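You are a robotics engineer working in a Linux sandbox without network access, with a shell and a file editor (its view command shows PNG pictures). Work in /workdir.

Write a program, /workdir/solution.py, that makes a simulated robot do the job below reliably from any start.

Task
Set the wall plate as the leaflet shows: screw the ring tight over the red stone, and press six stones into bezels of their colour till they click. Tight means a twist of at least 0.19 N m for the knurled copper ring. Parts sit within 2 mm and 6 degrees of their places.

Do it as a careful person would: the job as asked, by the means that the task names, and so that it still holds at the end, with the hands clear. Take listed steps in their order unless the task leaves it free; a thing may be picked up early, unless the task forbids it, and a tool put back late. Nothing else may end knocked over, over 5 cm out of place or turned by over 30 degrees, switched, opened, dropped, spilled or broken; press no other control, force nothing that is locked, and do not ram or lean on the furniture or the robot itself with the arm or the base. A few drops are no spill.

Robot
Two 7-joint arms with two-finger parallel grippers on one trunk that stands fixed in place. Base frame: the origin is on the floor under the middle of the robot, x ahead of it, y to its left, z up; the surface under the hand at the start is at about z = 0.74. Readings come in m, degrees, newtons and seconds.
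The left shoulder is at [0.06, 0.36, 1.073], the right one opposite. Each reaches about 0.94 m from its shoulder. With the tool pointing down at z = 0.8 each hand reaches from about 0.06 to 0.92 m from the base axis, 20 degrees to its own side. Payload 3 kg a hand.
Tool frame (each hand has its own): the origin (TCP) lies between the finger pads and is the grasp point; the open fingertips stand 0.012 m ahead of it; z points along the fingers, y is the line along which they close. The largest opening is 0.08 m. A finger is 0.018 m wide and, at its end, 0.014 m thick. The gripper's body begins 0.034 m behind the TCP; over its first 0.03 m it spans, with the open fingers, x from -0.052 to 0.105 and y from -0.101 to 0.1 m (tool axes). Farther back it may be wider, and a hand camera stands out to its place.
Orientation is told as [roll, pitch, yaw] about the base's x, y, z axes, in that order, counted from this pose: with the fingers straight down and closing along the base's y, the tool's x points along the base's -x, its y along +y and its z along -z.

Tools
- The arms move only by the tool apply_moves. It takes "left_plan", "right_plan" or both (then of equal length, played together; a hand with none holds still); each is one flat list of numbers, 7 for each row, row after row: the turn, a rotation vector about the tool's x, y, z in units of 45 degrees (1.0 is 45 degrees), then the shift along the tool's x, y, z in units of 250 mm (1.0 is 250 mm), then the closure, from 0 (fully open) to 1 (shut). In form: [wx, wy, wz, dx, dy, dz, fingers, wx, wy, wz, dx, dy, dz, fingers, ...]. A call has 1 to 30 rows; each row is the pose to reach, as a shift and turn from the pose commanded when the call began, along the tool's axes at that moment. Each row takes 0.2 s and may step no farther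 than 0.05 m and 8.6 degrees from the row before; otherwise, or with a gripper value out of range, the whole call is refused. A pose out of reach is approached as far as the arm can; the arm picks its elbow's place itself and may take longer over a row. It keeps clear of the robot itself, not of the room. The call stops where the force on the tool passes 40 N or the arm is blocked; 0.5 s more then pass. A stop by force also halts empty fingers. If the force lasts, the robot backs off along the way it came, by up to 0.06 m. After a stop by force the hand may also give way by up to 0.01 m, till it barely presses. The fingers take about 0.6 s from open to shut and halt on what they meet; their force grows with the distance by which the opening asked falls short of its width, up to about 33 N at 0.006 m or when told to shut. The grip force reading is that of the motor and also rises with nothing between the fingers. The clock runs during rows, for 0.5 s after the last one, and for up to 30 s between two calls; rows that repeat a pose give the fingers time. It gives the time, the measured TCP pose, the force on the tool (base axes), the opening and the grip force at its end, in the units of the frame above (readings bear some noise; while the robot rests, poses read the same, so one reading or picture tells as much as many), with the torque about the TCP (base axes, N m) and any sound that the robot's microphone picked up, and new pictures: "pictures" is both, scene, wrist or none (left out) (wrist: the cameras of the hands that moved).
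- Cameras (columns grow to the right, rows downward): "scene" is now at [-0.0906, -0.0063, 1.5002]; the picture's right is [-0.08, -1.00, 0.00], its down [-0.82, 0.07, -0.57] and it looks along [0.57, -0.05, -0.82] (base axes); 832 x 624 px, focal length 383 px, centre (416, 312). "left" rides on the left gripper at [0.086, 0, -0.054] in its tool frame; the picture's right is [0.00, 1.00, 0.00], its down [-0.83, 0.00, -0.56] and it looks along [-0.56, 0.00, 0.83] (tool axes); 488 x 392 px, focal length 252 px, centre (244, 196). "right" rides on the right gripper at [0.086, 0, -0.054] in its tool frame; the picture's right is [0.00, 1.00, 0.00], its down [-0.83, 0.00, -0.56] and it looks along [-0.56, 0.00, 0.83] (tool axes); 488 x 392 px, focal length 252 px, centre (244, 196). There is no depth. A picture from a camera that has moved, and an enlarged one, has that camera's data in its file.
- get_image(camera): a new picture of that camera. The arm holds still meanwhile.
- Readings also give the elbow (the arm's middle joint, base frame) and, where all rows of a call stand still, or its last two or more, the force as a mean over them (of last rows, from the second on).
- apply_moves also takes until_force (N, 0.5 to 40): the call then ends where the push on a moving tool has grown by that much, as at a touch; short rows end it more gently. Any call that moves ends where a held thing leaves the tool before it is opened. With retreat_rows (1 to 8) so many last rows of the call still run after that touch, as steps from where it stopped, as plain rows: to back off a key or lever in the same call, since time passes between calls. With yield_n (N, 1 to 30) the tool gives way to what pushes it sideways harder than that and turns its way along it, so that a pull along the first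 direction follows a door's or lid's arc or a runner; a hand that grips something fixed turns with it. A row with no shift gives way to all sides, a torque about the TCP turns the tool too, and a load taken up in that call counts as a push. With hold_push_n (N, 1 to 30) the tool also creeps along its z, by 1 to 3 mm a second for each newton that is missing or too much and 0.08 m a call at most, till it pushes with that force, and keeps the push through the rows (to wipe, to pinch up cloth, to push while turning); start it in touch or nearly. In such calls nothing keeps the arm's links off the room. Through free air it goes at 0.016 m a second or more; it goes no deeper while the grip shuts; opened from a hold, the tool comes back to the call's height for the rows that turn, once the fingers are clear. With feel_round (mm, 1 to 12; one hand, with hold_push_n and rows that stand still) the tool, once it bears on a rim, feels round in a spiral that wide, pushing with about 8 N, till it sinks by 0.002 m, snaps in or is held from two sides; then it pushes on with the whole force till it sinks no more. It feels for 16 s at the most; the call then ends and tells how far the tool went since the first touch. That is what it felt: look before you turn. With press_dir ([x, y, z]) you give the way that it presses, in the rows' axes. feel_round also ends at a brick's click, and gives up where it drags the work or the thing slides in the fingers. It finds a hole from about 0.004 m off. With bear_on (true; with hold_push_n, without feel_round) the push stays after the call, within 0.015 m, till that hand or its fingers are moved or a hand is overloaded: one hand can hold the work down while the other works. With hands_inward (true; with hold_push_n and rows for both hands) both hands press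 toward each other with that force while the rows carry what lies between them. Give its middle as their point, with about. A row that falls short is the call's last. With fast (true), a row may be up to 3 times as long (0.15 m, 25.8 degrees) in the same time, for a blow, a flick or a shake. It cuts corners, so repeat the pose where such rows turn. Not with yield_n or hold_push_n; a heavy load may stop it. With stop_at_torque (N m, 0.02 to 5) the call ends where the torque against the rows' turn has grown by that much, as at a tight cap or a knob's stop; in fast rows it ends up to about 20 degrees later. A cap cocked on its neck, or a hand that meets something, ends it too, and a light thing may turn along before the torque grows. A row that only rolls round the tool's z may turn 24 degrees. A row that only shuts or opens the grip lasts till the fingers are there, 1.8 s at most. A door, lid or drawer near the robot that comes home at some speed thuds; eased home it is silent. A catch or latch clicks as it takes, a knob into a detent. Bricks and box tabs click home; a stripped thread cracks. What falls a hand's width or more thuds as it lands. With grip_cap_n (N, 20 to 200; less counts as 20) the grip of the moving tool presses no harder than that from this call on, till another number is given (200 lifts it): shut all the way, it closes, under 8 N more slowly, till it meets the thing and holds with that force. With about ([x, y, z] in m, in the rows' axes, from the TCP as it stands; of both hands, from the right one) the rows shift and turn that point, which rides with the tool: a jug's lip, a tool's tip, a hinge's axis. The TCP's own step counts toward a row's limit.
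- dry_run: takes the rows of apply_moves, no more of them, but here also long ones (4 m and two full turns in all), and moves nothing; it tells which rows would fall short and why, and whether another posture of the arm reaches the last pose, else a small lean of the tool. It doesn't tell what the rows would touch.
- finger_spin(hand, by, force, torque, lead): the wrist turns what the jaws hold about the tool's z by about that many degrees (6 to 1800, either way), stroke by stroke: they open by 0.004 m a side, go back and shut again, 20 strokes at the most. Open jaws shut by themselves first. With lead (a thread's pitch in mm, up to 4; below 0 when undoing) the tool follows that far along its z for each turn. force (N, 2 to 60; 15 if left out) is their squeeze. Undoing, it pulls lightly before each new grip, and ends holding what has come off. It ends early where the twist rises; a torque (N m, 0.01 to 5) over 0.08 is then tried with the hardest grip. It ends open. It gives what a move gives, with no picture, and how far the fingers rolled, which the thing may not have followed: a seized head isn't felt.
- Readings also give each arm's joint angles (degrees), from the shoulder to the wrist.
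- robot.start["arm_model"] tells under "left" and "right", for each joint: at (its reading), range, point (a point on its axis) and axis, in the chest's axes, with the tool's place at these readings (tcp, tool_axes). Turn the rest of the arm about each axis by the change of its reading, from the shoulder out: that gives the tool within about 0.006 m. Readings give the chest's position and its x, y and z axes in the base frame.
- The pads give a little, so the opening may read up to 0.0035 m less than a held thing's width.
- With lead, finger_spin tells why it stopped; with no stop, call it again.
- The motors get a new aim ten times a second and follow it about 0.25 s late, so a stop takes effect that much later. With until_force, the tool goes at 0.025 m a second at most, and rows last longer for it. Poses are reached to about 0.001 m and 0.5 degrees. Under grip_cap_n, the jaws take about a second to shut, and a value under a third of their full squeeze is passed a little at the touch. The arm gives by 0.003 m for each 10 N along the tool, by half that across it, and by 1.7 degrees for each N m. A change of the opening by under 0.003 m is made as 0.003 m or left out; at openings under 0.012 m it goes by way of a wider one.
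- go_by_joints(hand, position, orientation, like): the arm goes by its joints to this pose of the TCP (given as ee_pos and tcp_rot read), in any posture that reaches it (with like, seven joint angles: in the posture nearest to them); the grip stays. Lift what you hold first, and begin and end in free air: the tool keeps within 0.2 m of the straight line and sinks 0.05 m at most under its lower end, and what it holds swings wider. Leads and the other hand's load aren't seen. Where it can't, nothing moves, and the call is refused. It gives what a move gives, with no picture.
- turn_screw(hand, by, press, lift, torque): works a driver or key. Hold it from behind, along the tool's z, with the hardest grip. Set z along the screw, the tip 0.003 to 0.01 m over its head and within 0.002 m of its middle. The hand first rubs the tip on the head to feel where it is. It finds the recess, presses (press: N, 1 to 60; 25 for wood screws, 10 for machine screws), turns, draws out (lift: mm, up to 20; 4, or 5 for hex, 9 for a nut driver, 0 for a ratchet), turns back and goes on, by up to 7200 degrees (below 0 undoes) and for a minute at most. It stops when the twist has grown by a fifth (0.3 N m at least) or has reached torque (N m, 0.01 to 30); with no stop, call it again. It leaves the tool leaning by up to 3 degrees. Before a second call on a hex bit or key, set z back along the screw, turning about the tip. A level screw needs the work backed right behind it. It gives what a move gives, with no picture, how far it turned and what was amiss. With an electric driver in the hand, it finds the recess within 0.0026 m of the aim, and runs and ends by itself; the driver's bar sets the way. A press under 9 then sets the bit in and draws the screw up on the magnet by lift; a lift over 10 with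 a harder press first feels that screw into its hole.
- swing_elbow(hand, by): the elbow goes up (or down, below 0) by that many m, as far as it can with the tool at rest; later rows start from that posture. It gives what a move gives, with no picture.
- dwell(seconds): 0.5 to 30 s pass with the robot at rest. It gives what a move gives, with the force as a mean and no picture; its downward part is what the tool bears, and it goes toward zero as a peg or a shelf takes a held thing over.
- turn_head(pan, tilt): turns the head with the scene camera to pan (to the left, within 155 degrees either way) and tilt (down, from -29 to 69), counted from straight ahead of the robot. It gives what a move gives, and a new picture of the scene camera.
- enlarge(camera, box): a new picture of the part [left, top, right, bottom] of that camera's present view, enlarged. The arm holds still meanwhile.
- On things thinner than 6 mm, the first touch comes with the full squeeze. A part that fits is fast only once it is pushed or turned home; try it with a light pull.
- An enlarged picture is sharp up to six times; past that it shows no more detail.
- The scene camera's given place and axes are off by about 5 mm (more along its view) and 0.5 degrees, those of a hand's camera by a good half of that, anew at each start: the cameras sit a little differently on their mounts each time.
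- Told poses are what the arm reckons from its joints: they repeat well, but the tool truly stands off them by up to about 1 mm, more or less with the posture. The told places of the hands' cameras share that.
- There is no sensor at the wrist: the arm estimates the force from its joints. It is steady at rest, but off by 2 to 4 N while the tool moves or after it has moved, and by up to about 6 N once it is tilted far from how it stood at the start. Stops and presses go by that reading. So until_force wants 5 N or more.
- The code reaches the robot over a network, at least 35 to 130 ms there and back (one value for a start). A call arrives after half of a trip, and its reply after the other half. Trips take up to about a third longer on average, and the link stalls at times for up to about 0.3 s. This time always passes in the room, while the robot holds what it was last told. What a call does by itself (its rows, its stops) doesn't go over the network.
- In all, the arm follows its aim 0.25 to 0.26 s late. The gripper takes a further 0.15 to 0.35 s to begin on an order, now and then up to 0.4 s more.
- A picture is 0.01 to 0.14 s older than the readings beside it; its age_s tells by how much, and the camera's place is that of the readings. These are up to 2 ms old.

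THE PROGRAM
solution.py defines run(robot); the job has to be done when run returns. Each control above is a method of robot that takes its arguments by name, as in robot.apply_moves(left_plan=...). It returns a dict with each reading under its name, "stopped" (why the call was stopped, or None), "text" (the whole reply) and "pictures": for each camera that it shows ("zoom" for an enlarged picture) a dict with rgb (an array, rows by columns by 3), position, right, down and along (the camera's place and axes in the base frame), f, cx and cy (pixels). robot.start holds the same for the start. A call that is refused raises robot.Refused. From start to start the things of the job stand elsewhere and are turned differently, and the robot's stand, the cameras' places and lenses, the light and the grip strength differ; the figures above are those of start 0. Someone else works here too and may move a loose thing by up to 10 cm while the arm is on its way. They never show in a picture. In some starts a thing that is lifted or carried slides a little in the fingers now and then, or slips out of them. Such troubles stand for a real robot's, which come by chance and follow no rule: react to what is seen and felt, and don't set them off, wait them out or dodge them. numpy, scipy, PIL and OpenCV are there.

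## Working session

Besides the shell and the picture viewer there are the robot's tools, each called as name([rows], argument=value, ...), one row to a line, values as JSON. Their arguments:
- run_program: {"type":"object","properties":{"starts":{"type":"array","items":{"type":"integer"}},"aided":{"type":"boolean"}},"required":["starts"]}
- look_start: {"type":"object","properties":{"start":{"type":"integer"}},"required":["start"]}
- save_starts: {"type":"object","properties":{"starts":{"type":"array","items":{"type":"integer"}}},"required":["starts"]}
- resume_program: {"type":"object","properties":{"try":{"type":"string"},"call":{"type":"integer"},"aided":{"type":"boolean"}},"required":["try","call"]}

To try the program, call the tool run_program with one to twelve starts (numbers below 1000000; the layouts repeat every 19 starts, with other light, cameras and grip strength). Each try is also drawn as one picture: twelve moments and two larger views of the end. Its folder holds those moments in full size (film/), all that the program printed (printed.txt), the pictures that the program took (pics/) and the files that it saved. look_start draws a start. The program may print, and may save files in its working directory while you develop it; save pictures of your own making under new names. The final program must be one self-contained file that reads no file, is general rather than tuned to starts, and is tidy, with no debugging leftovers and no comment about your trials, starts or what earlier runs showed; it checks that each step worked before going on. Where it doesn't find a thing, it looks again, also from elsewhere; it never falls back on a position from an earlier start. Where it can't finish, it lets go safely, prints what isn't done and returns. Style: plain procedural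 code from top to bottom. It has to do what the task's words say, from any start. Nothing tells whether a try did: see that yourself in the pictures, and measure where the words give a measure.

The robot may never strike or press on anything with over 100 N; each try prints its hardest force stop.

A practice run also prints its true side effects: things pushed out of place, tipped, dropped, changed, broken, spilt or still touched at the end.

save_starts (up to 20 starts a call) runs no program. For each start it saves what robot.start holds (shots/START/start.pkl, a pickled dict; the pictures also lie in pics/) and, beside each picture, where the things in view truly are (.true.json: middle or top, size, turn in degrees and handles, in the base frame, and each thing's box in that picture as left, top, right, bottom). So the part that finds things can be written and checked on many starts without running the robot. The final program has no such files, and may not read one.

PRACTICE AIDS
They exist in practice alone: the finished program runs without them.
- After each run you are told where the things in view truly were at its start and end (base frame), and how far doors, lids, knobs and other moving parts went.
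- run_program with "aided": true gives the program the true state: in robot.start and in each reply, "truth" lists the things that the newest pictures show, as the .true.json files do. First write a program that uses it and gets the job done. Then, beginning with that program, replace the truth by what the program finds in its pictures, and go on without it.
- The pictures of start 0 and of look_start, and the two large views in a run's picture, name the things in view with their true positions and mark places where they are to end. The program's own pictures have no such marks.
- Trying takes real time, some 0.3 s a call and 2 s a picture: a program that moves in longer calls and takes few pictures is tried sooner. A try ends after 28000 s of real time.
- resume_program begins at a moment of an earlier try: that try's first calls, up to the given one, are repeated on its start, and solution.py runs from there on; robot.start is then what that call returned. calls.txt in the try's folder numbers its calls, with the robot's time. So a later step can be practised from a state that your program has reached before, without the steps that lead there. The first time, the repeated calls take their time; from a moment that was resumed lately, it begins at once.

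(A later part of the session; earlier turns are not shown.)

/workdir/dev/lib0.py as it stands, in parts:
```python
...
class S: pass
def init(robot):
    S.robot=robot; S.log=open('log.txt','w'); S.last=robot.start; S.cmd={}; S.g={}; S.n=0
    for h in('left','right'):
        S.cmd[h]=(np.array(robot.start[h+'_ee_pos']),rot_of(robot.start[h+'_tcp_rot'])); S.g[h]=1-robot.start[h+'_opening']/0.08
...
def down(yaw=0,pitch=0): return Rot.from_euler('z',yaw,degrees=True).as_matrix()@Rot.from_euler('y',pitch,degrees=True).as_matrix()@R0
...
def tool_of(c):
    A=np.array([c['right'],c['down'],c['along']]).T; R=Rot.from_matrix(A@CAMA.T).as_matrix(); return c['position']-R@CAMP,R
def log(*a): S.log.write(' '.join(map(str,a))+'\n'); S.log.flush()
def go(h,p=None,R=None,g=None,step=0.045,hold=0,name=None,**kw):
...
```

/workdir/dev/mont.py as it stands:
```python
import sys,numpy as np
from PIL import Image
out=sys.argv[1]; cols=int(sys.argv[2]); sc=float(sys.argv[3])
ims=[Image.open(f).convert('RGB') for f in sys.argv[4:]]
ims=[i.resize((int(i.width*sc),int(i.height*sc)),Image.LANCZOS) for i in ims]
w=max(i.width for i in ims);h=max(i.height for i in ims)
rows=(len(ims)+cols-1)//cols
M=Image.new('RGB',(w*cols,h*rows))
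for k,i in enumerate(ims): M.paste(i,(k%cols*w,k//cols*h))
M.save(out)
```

```bash
cd /workdir/runs/009_start0; grep -v 'go None\|a1 \|e \[' log.txt | sed -E 's/ t=[0-9.]* / /; s/ r=\[[^]]*\]//; s/ T=\[[^]]*\]//; s/(cam-cmd \[[^]]*\]) \[[^]]*\]/\1/; s/right_mean force//;  s/; the commanded[^|]*//' | cut -c1-330 | sed 's/  */ /g'; python3 ../../dev/mont.py ../../v/a.png 3 1 0hand.png 1hand.png 2hand.png 1a6.png 1a8.png 3e.png
```

```text
go 0a3 [ 0.3857 -0.1804 0.7585] p=[0.3854, -0.18, 0.7585] F=[-0.9, -0.3, 0.6] o=0.0185 g=33.0 cam-cmd [-0.15 -0.38 0.12] 
go 0a6 [ 0.5169 -0.1545 0.775 ] p=[0.5162, -0.1536, 0.7753] F=[-1.0, -1.4, 0.5] o=0.0185 g=33.4 cam-cmd [-0.14 -0.04 0.06] 
go 0a7 [ 0.5169 -0.1545 0.76 ] p=[0.5167, -0.1539, 0.7669] F=[-2.1, -1.0, 1.8] o=0.0185 g=32.7 cam-cmd [ 0.04 -0.15 6.82] stopped in row 11 (right hand): the force on the tool changed by as much as was asked
go 0p8 [ 0.5169 -0.1546 0.7668] p=[0.5172, -0.1538, 0.7668] F=[-2.1, -2.8, 8.5] o=0.0185 g=33.6 cam-cmd [ 0.35 0.52 -0.07] 
go 0p12 [ 0.5173 -0.1541 0.7667] p=[0.5172, -0.1538, 0.7667] F=[-3.0, -3.1, 11.1] o=0.0185 g=32.8 cam-cmd [ 0.01 -0. 0.01] 
go 0p16 [ 0.5173 -0.1541 0.7668] p=[0.5172, -0.1538, 0.7666] F=[-4.6, -4.1, 16.0] o=0.0185 g=33.0 cam-cmd [ 0.02 -0.02 -0.17] 
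go 0p20 [ 0.5173 -0.1541 0.7666] p=[0.5169, -0.154, 0.7658] F=[-7.5, -3.4, 19.7] o=0.0185 g=33.1 cam-cmd [ 0.03 -0.41 -0.81] heard: snap
go 0p25 [ 0.5173 -0.1545 0.7658] p=[0.5169, -0.154, 0.7658] F=[-9.3, -4.1, 24.8] o=0.0185 g=32.3 cam-cmd [ 0.04 0.02 -0.04] 
go 0p30 [ 0.5174 -0.1545 0.7657] p=[0.517, -0.154, 0.7658] F=[-10.9, -4.8, 29.6] o=0.0185 g=33.5 cam-cmd [-0.05 -0.23 -0.12] 
go 0a8 [ 0.5173 -0.1547 0.7656] p=[0.5169, -0.154, 0.7658] F=[-1.5, -0.2, 2.0] o=0.0305 g=0.1 cam-cmd [-0.07 -0.05 -0.06] 
go up [ 0.5173 -0.1547 0.7956] p=[0.5165, -0.1539, 0.784] F=[-1.0, -1.3, -0.9] o=0.0305 g=0.1 cam-cmd [ -0.76 0.41 -11.84] 
go 1a3 [ 0.3897 -0.1234 0.7585] p=[0.3899, -0.1231, 0.7591] F=[-2.2, 0.0, 1.9] o=0.0184 g=32.6 cam-cmd [ 0.41 -0.24 0.56] 
go 1a6 [ 0.4656 -0.0812 0.775 ] p=[0.466, -0.0814, 0.7757] F=[-1.7, -1.3, 0.8] o=0.0184 g=33.1 cam-cmd [ 0.46 -0.63 0.49] 
go 1a7 [ 0.4656 -0.0812 0.76 ] p=[0.4652, -0.0807, 0.7672] F=[-1.1, -0.3, 2.9] o=0.0184 g=32.8 cam-cmd [ 0.02 -0.34 7.13] stopped in row 12 (right hand): the force on the tool changed by as much as was asked
go 1f [ 0.4656 -0.0815 0.7671] p=[0.4641, -0.0797, 0.7671] F=[-5.9, 0.6, 9.0] o=0.0184 g=33.0 cam-cmd [-1.08 1.31 -0.13] the right tool went since the first touch: [-0.0011, 0.001, 0.0]
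go 1a8 [ 0.4645 -0.0802 0.767 ] p=[0.4641, -0.0798, 0.7672] F=[0.6, -1.7, -0.1] o=0.0304 g=0.0 cam-cmd [-0.1 0.03 0.11] 
go up [ 0.4645 -0.0802 0.797 ] p=[0.4653, -0.0811, 0.7942] F=[-0.9, -0.9, 0.0] o=0.0304 g=0.1 cam-cmd [ 1.04 -1.38 -2.76] 
go 2a3 [ 0.4367 -0.2865 0.7585] p=[0.4361, -0.2864, 0.7584] F=[-1.3, -0.9, 1.5] o=0.0182 g=32.8 cam-cmd [-0.32 -0.33 -0.08] 
go 2a6 [ 0.4716 -0.1319 0.775 ] p=[0.4719, -0.1316, 0.775] F=[-0.8, -1.4, 1.3] o=0.0178 g=33.4 cam-cmd [ 0.6 -0.13 -0.07] 
go 2a7 [ 0.4716 -0.1319 0.76 ] p=[0.4723, -0.1318, 0.7714] F=[-2.5, -1.5, 2.0] o=0.0178 g=33.0 cam-cmd [ 1.1 -0.13 11.12] stopped in row 8 (right hand): the force on the tool changed by as much as was asked
go 2f [ 0.4727 -0.1321 0.7711] p=[0.4679, -0.1314, 0.7663] F=[-0.1, 0.0, 2.0] o=0.0178 g=32.7 cam-cmd [-4.64 0.34 -5.05] the right tool went since the first touch: [-0.0049, 0.0, -0.0051] | heard: snap | stopped in row 4 (right hand): it sank and bears again, or is held from two sides
go 2a8 [ 0.468 -0.1317 0.7661] p=[0.4678, -0.1314, 0.7662] F=[-0.8, 0.2, 0.5] o=0.0308 g=0.1 cam-cmd [-0.07 0. -0.05] 
go up [ 0.468 -0.1317 0.7961] p=[0.4677, -0.1317, 0.7962] F=[-2.3, -1.2, -0.5] o=0.0308 g=0.1 cam-cmd [-0.1 -0.5 0.16] 
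go 3a3 [ 0.2877 -0.0763 0.7585] p=[0.2874, -0.0754, 0.7584] F=[-1.2, 0.7, 0.0] o=0.0187 g=32.9 cam-cmd [ 0.09 0.31 -0.03] 
go 3a6 [ 0.5069 -0.0502 0.775 ] p=[0.5068, -0.0495, 0.7749] F=[-1.0, 0.2, 1.0] o=0.0187 g=33.3 cam-cmd [0.23 0.25 0.12] 
go 3a7 [ 0.5069 -0.0502 0.76 ] p=[0.5066, -0.0495, 0.7664] F=[-0.6, 0.0, 2.1] o=0.0187 g=33.0 cam-cmd [-0.11 0.45 6.56] stopped in row 11 (right hand): the force on the tool changed by as much as was asked
go 3p8 [ 0.5068 -0.0498 0.7666] p=[0.5066, -0.0495, 0.7664] F=[-2.1, -1.1, 6.7] o=0.0187 g=33.4 cam-cmd [ 0.02 -0.01 -0.07] 
go 3p12 [ 0.5068 -0.0498 0.7665] p=[0.5067, -0.0495, 0.7662] F=[-3.6, -2.3, 11.6] o=0.0187 g=32.9 cam-cmd [ 0.01 -0.01 -0.18] 
go 3p16 [ 0.5068 -0.0498 0.7663] p=[0.5067, -0.0495, 0.7662] F=[-5.1, -3.4, 16.2] o=0.0187 g=33.2 cam-cmd [ 0.02 0.01 -0.06] 
go 3p20 [ 0.5068 -0.0498 0.7662] p=[0.5064, -0.0496, 0.7652] F=[-6.4, -4.7, 18.8] o=0.0187 g=33.0 cam-cmd [-0.49 -0.16 -0.99] heard: snap
go 3p25 [ 0.5063 -0.0499 0.7653] p=[0.5065, -0.0495, 0.7652] F=[-8.0, -5.8, 25.3] o=0.0187 g=33.2 cam-cmd [ 0.45 -0.03 0.08] 
go 3p30 [ 0.5068 -0.05 0.7653] p=[0.5066, -0.0495, 0.7652] F=[-9.5, -7.1, 30.1] o=0.0187 g=33.0 cam-cmd [0.07 0.11 0.01] 
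go 3a8 [ 0.5069 -0.0499 0.7653] p=[0.5065, -0.0495, 0.7652] F=[0.4, -0.6, 0.9] o=0.0307 g=0.0 cam-cmd [-0.2 -0.02 -0.06] 
go up [ 0.5069 -0.0499 0.7953] p=[0.5067, -0.0499, 0.783] F=[-1.5, -1.6, 0.2] o=0.0307 g=0.2 cam-cmd [ -0.11 -0.53 -12.37] 
```

View /workdir/v/a.png

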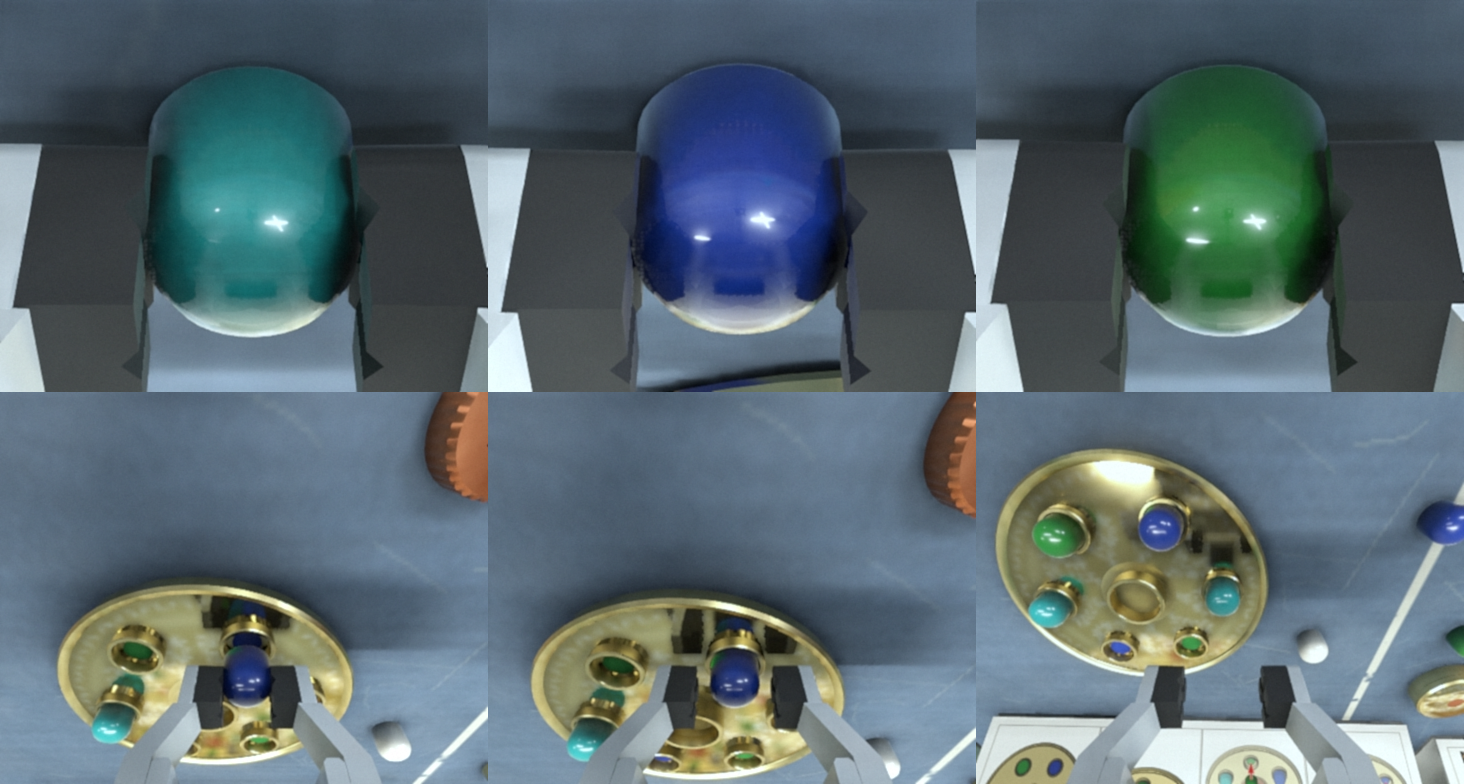

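```bash
cd /workdir; cat dev/lib0.py - > solution.py <<'EOF'
def run(robot):
    init(robot); h='right'
    S.cmd[h]=tool_of(robot.start['pictures'][h])
    go('left',[0.30,0.58,1.05],down())
    go(h,[0.45,-0.1,0.85],down())
    p0,R=S.cmd[h]; first=True
    for y in (0.35,0.3,0.25,0.2,0,-0.1,-0.2,-0.27,-0.33,-0.4):
        s=f'{y:5.2f} '
        for x in (0.18,0.21,0.24,0.27,0.3,0.35,0.5,0.55,0.6,0.65,0.7):
            for yaw in (0,-70,70):
                d=R.T@(np.array([x,y,0.758])-p0); w=Rot.from_matrix(R.T@down(yaw)).as_rotvec(degrees=True)
                r=robot.dry_run(right_plan=[float(v) for v in list(w/45)+list(d/.25)+[0]])
                t=r['text']
                if yaw==0 and (x,y) in((0.18,-0.33),(0.5,0),(0.7,0.3),(0.18,0.3),(0.24,-0.27)): log(x,y,{k:v for k,v in r.items() if k!='text'},t)
                s+='#' if 'short' in t and 'no row' not in t.lower() else '.'
            s+=' '
        log(s)
EOF
```

```text
(no output)
```

run_program(starts=[0])

```text
start 0: the program ran to its end; ended at 19 s after 332 calls; force stops 0; side effects: none; picture: runs/010_start0/film.png
truly, at the start (base frame, m): engraved wall plate middle [0.511, -0.102, 0.748], turned -84.0 degrees; large red stone middle [0.372, 0.069, 0.752], turned 44.0 degrees; teal stone middle [0.287, -0.076, 0.749], turned -89.0 degrees; blue stone middle [0.389, -0.123, 0.749], turned 11.0 degrees; green stone middle [0.55, 0.125, 0.749], turned -24.0 degrees; teal stone middle [0.385, -0.18, 0.749], turned 104.0 degrees; blue stone middle [0.464, 0.066, 0.749], turned 170.0 degrees; green stone middle [0.436, -0.286, 0.749], turned 160.0 degrees; knurled copper ring middle [0.378, -0.007, 0.746], turned -168.0 degrees; brown mailer right lid wing middle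 [0.542, 0.251, 0.741], turned to 0.0 degrees (shut 90.0, open 0.0); round brass pill case middle [0.61, 0.14, 0.749], turned -90.0 degrees; brown mailer right back ear middle [0.46, 0.243, 0.741], turned to 0.0 degrees (shut 90.0, open 0.0); yellow stone middle [0.485, -0.255, 0.749], turned -90.0 degrees; brown mailer lid middle [0.542, 0.345, 0.741], turned to -0.0 degrees (shut 90.0, open 0.0); brown mailer tuck flap middle [0.619, 0.345, 0.741], turned to -0.0 degrees (shut 90.0, open 0.0); wall plate leaflet middle [0.758, -0.071, 0.873], turned -92.0 degrees
truly, at the end (base frame, m): engraved wall plate middle [0.511, -0.102, 0.748], turned -84.0 degrees; large red stone middle [0.372, 0.069, 0.752], turned 44.0 degrees; teal stone middle [0.287, -0.076, 0.749], turned -89.0 degrees; blue stone middle [0.389, -0.123, 0.749], turned 11.0 degrees; green stone middle [0.55, 0.125, 0.749], turned -24.0 degrees; teal stone middle [0.385, -0.18, 0.749], turned 104.0 degrees; blue stone middle [0.464, 0.066, 0.749], turned 170.0 degrees; green stone middle [0.436, -0.286, 0.749], turned 160.0 degrees; knurled copper ring middle [0.378, -0.007, 0.746], turned -168.0 degrees; white stone middle [0.555, 0.015, 0.749], turned -90.0 degrees; yellow stone middle [0.485, -0.255, 0.749], turned -90.0 degrees; brown mailer right inner wall middle [0.38, 0.164, 0.741], turned to -0.0 degrees (shut 90.0, open 0.0); wall plate leaflet middle [0.758, -0.071, 0.873], turned -92.0 degrees; round brass pill case middle [0.61, 0.14, 0.749], turned -90.0 degrees; brown mailer left inner wall middle [0.38, 0.526, 0.741], turned to -0.0 degrees (shut 90.0, open 0.0); brown mailer right wall top middle [0.38, 0.197, 0.741], turned to -0.0 degrees (shut 90.0, open 0.0)
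truly, parts that move: brown mailer right lid wing turns from 90 (shut) to 0 (open) degrees: 0 at the start, 0 to 0 on the way, 0 at the end; brown mailer right back ear turns from 90 (shut) to 0 (open) degrees: 0 at the start, 0 to 0 on the way, 0 at the end; brown mailer lid turns from 90 (shut) to 0 (open) degrees: -0 at the start, -0 to -0 on the way, -0 at the end; brown mailer tuck flap turns from 90 (shut) to 0 (open) degrees: -0 at the start, -0 to -0 on the way, -0 at the end; brown mailer left inner wall turns from 90 (shut) to 0 (open) degrees: -0 at the start, -0 to -0 on the way, -0 at the end; brown mailer left wall top turns from 90 (shut) to 0 (open) degrees: -0 at the start, -0 to -0 on the way, -0 at the end; brown mailer left front ear turns from 90 (shut) to 0 (open) degrees: -0 at the start, -0 to -0 on the way, -0 at the end; brown mailer left outer wall turns from 90 (shut) to 0 (open) degrees: -0 at the start, -0 to -0 on the way, -0 at the end
```

```bash
cd /workdir; cut -c1-500 runs/010_start0/log.txt; cat > dev/t.py <<'EOF'
import sys; sys.path.insert(0,'dev')
from lib0 import *
from collections import defaultdict
np.set_printoptions(precision=2,suppress=True,linewidth=150)
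A=defaultdict(list)
for i in range(19):
    s=pickle.load(open(f'shots/{i}/start.pkl','rb'))
    T=json.load(open(f'shots/{i}/pics/000_scene.true.json'))['things']
    for cam in('scene','left','right'):
        c=s['pictures'][cam]; im=c['rgb'].astype(float)+4; L=np.log(im[...,[0,2]]/im[...,1:2])
        m=(abs(L[...,0]+.25)<.25)&(L[...,1]>.1)&(L[...,1]<.45)&(L[...,1]-L[...,0]>.27)
        if m.sum()<3000: continue
        tb=np.median(L[m],0); A['table'+cam].append(np.r_[tb,np.median(im[m][:,1])])
        for t in json.load(open(f'shots/{i}/pics/000_{cam}.true.json'))['things']:
            if 'stone' in t['name'] or 'ring' in t['name']:
                l,u,r,b=t['box']; q=L[u:b+1,l:r+1].reshape(-1,2)-tb; n=np.linalg.norm(q,axis=1)
                if len(q)>60: A[t['name']+('S' if cam=='scene' else 'W')].append(np.median(q[n>np.percentile(n,65)],0))
for k in sorted(A): v=np.array(A[k]); print(k,len(v),np.median(v,0),v.min(0),v.max(0))
EOF
python3 dev/t.py
```

```text
go None [0.3  0.58 1.05] t=2.8 p=[0.3005, 0.5802, 1.0496] r=[-0.3, -0.1, -0.1] F=[1.2, -0.6, -0.9] T=[-0.05, 0.05, 0.08] o=0.08 g=0.1  
go None [ 0.45 -0.1   0.85] t=4.7 p=[0.4489, -0.1001, 0.8491] r=[-0.1, 0.0, -0.1] F=[-1.2, -1.3, -0.5] T=[0.25, -0.2, 0.02] o=0.08 g=0.1  
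 0.35 ### ### ### .#. .#. ... ### ### ### ### ### 
0.18 0.3 {'stopped': None, 'right hand would fall short': "row 1 (row 1: the arm would meet the robot's body; short by 0.055 m and 0.0 degrees; no clear posture reaches the last pose from here)", 'pictures': {}} right hand would fall short: row 1 (row 1: the arm would meet the robot's body; short by 0.055 m and 0.0 degrees; no clear posture reaches the last pose from here)
0.7 0.3 {'stopped': None, 'right hand would fall short': 'row 1 (row 1: the arm is stretched; short by 0.122 m and 0.0 degrees; no clear posture reaches the last pose from here)', 'pictures': {}} right hand would fall short: row 1 (row 1: the arm is stretched; short by 0.122 m and 0.0 degrees; no clear posture reaches the last pose from here)
 0.30 ### ### ### .#. .#. ... ... ### ### ### ### 
 0.25 ### .## .#. ... ... ... ... ... ### ### ### 
 0.20 .#. ... ... ... ... ... ... ... ... ### ### 
0.5 0 {'stopped': None, 'every row is in reach': '', 'pictures': {}} every row is in reach
 0.00 ... ... ... ... ... ... ... ... ... ... ... 
-0.10 ... ... ... ... ... ... ... ... ... ... ... 
-0.20 ..# ... ... ... ... ... ... ... ... ... ... 
0.24 -0.27 {'stopped': None, 'every row is in reach': '', 'pictures': {}} every row is in reach
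-0.27 ### ##. .#. ... ... ... ... ... ... ... ... 
0.18 -0.33 {'stopped': None, 'right hand would fall short': "row 1 (row 1: the arm would meet the robot's body; short by 0.08 m and 0.0 degrees; no clear posture reaches the last pose from here)", 'pictures': {}} right hand would fall short: row 1 (row 1: the arm would meet the robot's body; short by 0.08 m and 0.0 degrees; no clear posture reaches the last pose from here)
-0.33 ### ### ### ... ... ... ... ... ... ... ... 
-0.40 ### ### #.# ... ... ... ... ... ... ... ... Traceback (most recent call last):
  File "/workdir/dev/t.py", line 16, in <module>
    l,u,r,b=t['box']; q=L[u:b+1,l:r+1].reshape(-1,2)-tb; n=np.linalg.norm(q,axis=1)
            ~^^^^^^^
KeyError: 'box'
```

```bash
cd /workdir; sed -i "s/if 'stone' in t\['name'\] or 'ring' in t\['name'\]:/if 'box' in t and ('stone' in t['name'] or 'ring' in t['name']):/" dev/t.py; python3 dev/t.py
```

```text
blue stoneS 14 [-0.18  0.55] [-0.23  0.39] [-0.07  0.63]
blue stoneW 5 [-0.2   0.62] [-0.27  0.48] [-0.1   0.63]
green stoneS 14 [-0.54 -0.64] [-0.66 -0.72] [-0.4  -0.56]
green stoneW 6 [-0.64 -0.74] [-0.69 -0.79] [-0.61 -0.72]
knurled copper ringS 7 [ 0.63 -0.52] [ 0.6  -0.53] [ 0.65 -0.45]
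knurled copper ringW 2 [ 0.64 -0.54] [ 0.62 -0.55] [ 0.65 -0.54]
large red stoneS 7 [ 1.17 -0.09] [ 1.03 -0.16] [ 1.31 -0.03]
large red stoneW 2 [ 1.34 -0.05] [ 1.33 -0.07] [ 1.36 -0.03]
tableleft 8 [-0.15  0.16 85.5 ] [-0.28  0.14 75.  ] [ -0.12   0.2  107.  ]
tableright 5 [-0.16  0.17 78.  ] [-0.22  0.14 77.  ] [ -0.14   0.21 110.  ]
tablescene 7 [-0.14  0.17 79.  ] [-0.19  0.14 42.  ] [-0.12  0.22 89.  ]
teal stoneS 14 [-0.63 -0.14] [-0.75 -0.21] [-0.56 -0.11]
teal stoneW 4 [-0.83 -0.14] [-0.9  -0.15] [-0.78 -0.13]
white stoneS 3 [ 0.14 -0.19] [ 0.14 -0.19] [ 0.15 -0.17]
white stoneW 6 [ 0.15 -0.18] [ 0.14 -0.19] [ 0.15 -0.18]
yellow stoneS 5 [ 0.32 -1.01] [ 0.3  -1.18] [ 0.34 -0.85]
yellow stoneW 5 [ 0.33 -1.25] [ 0.31 -1.45] [ 0.33 -1.2 ]
```

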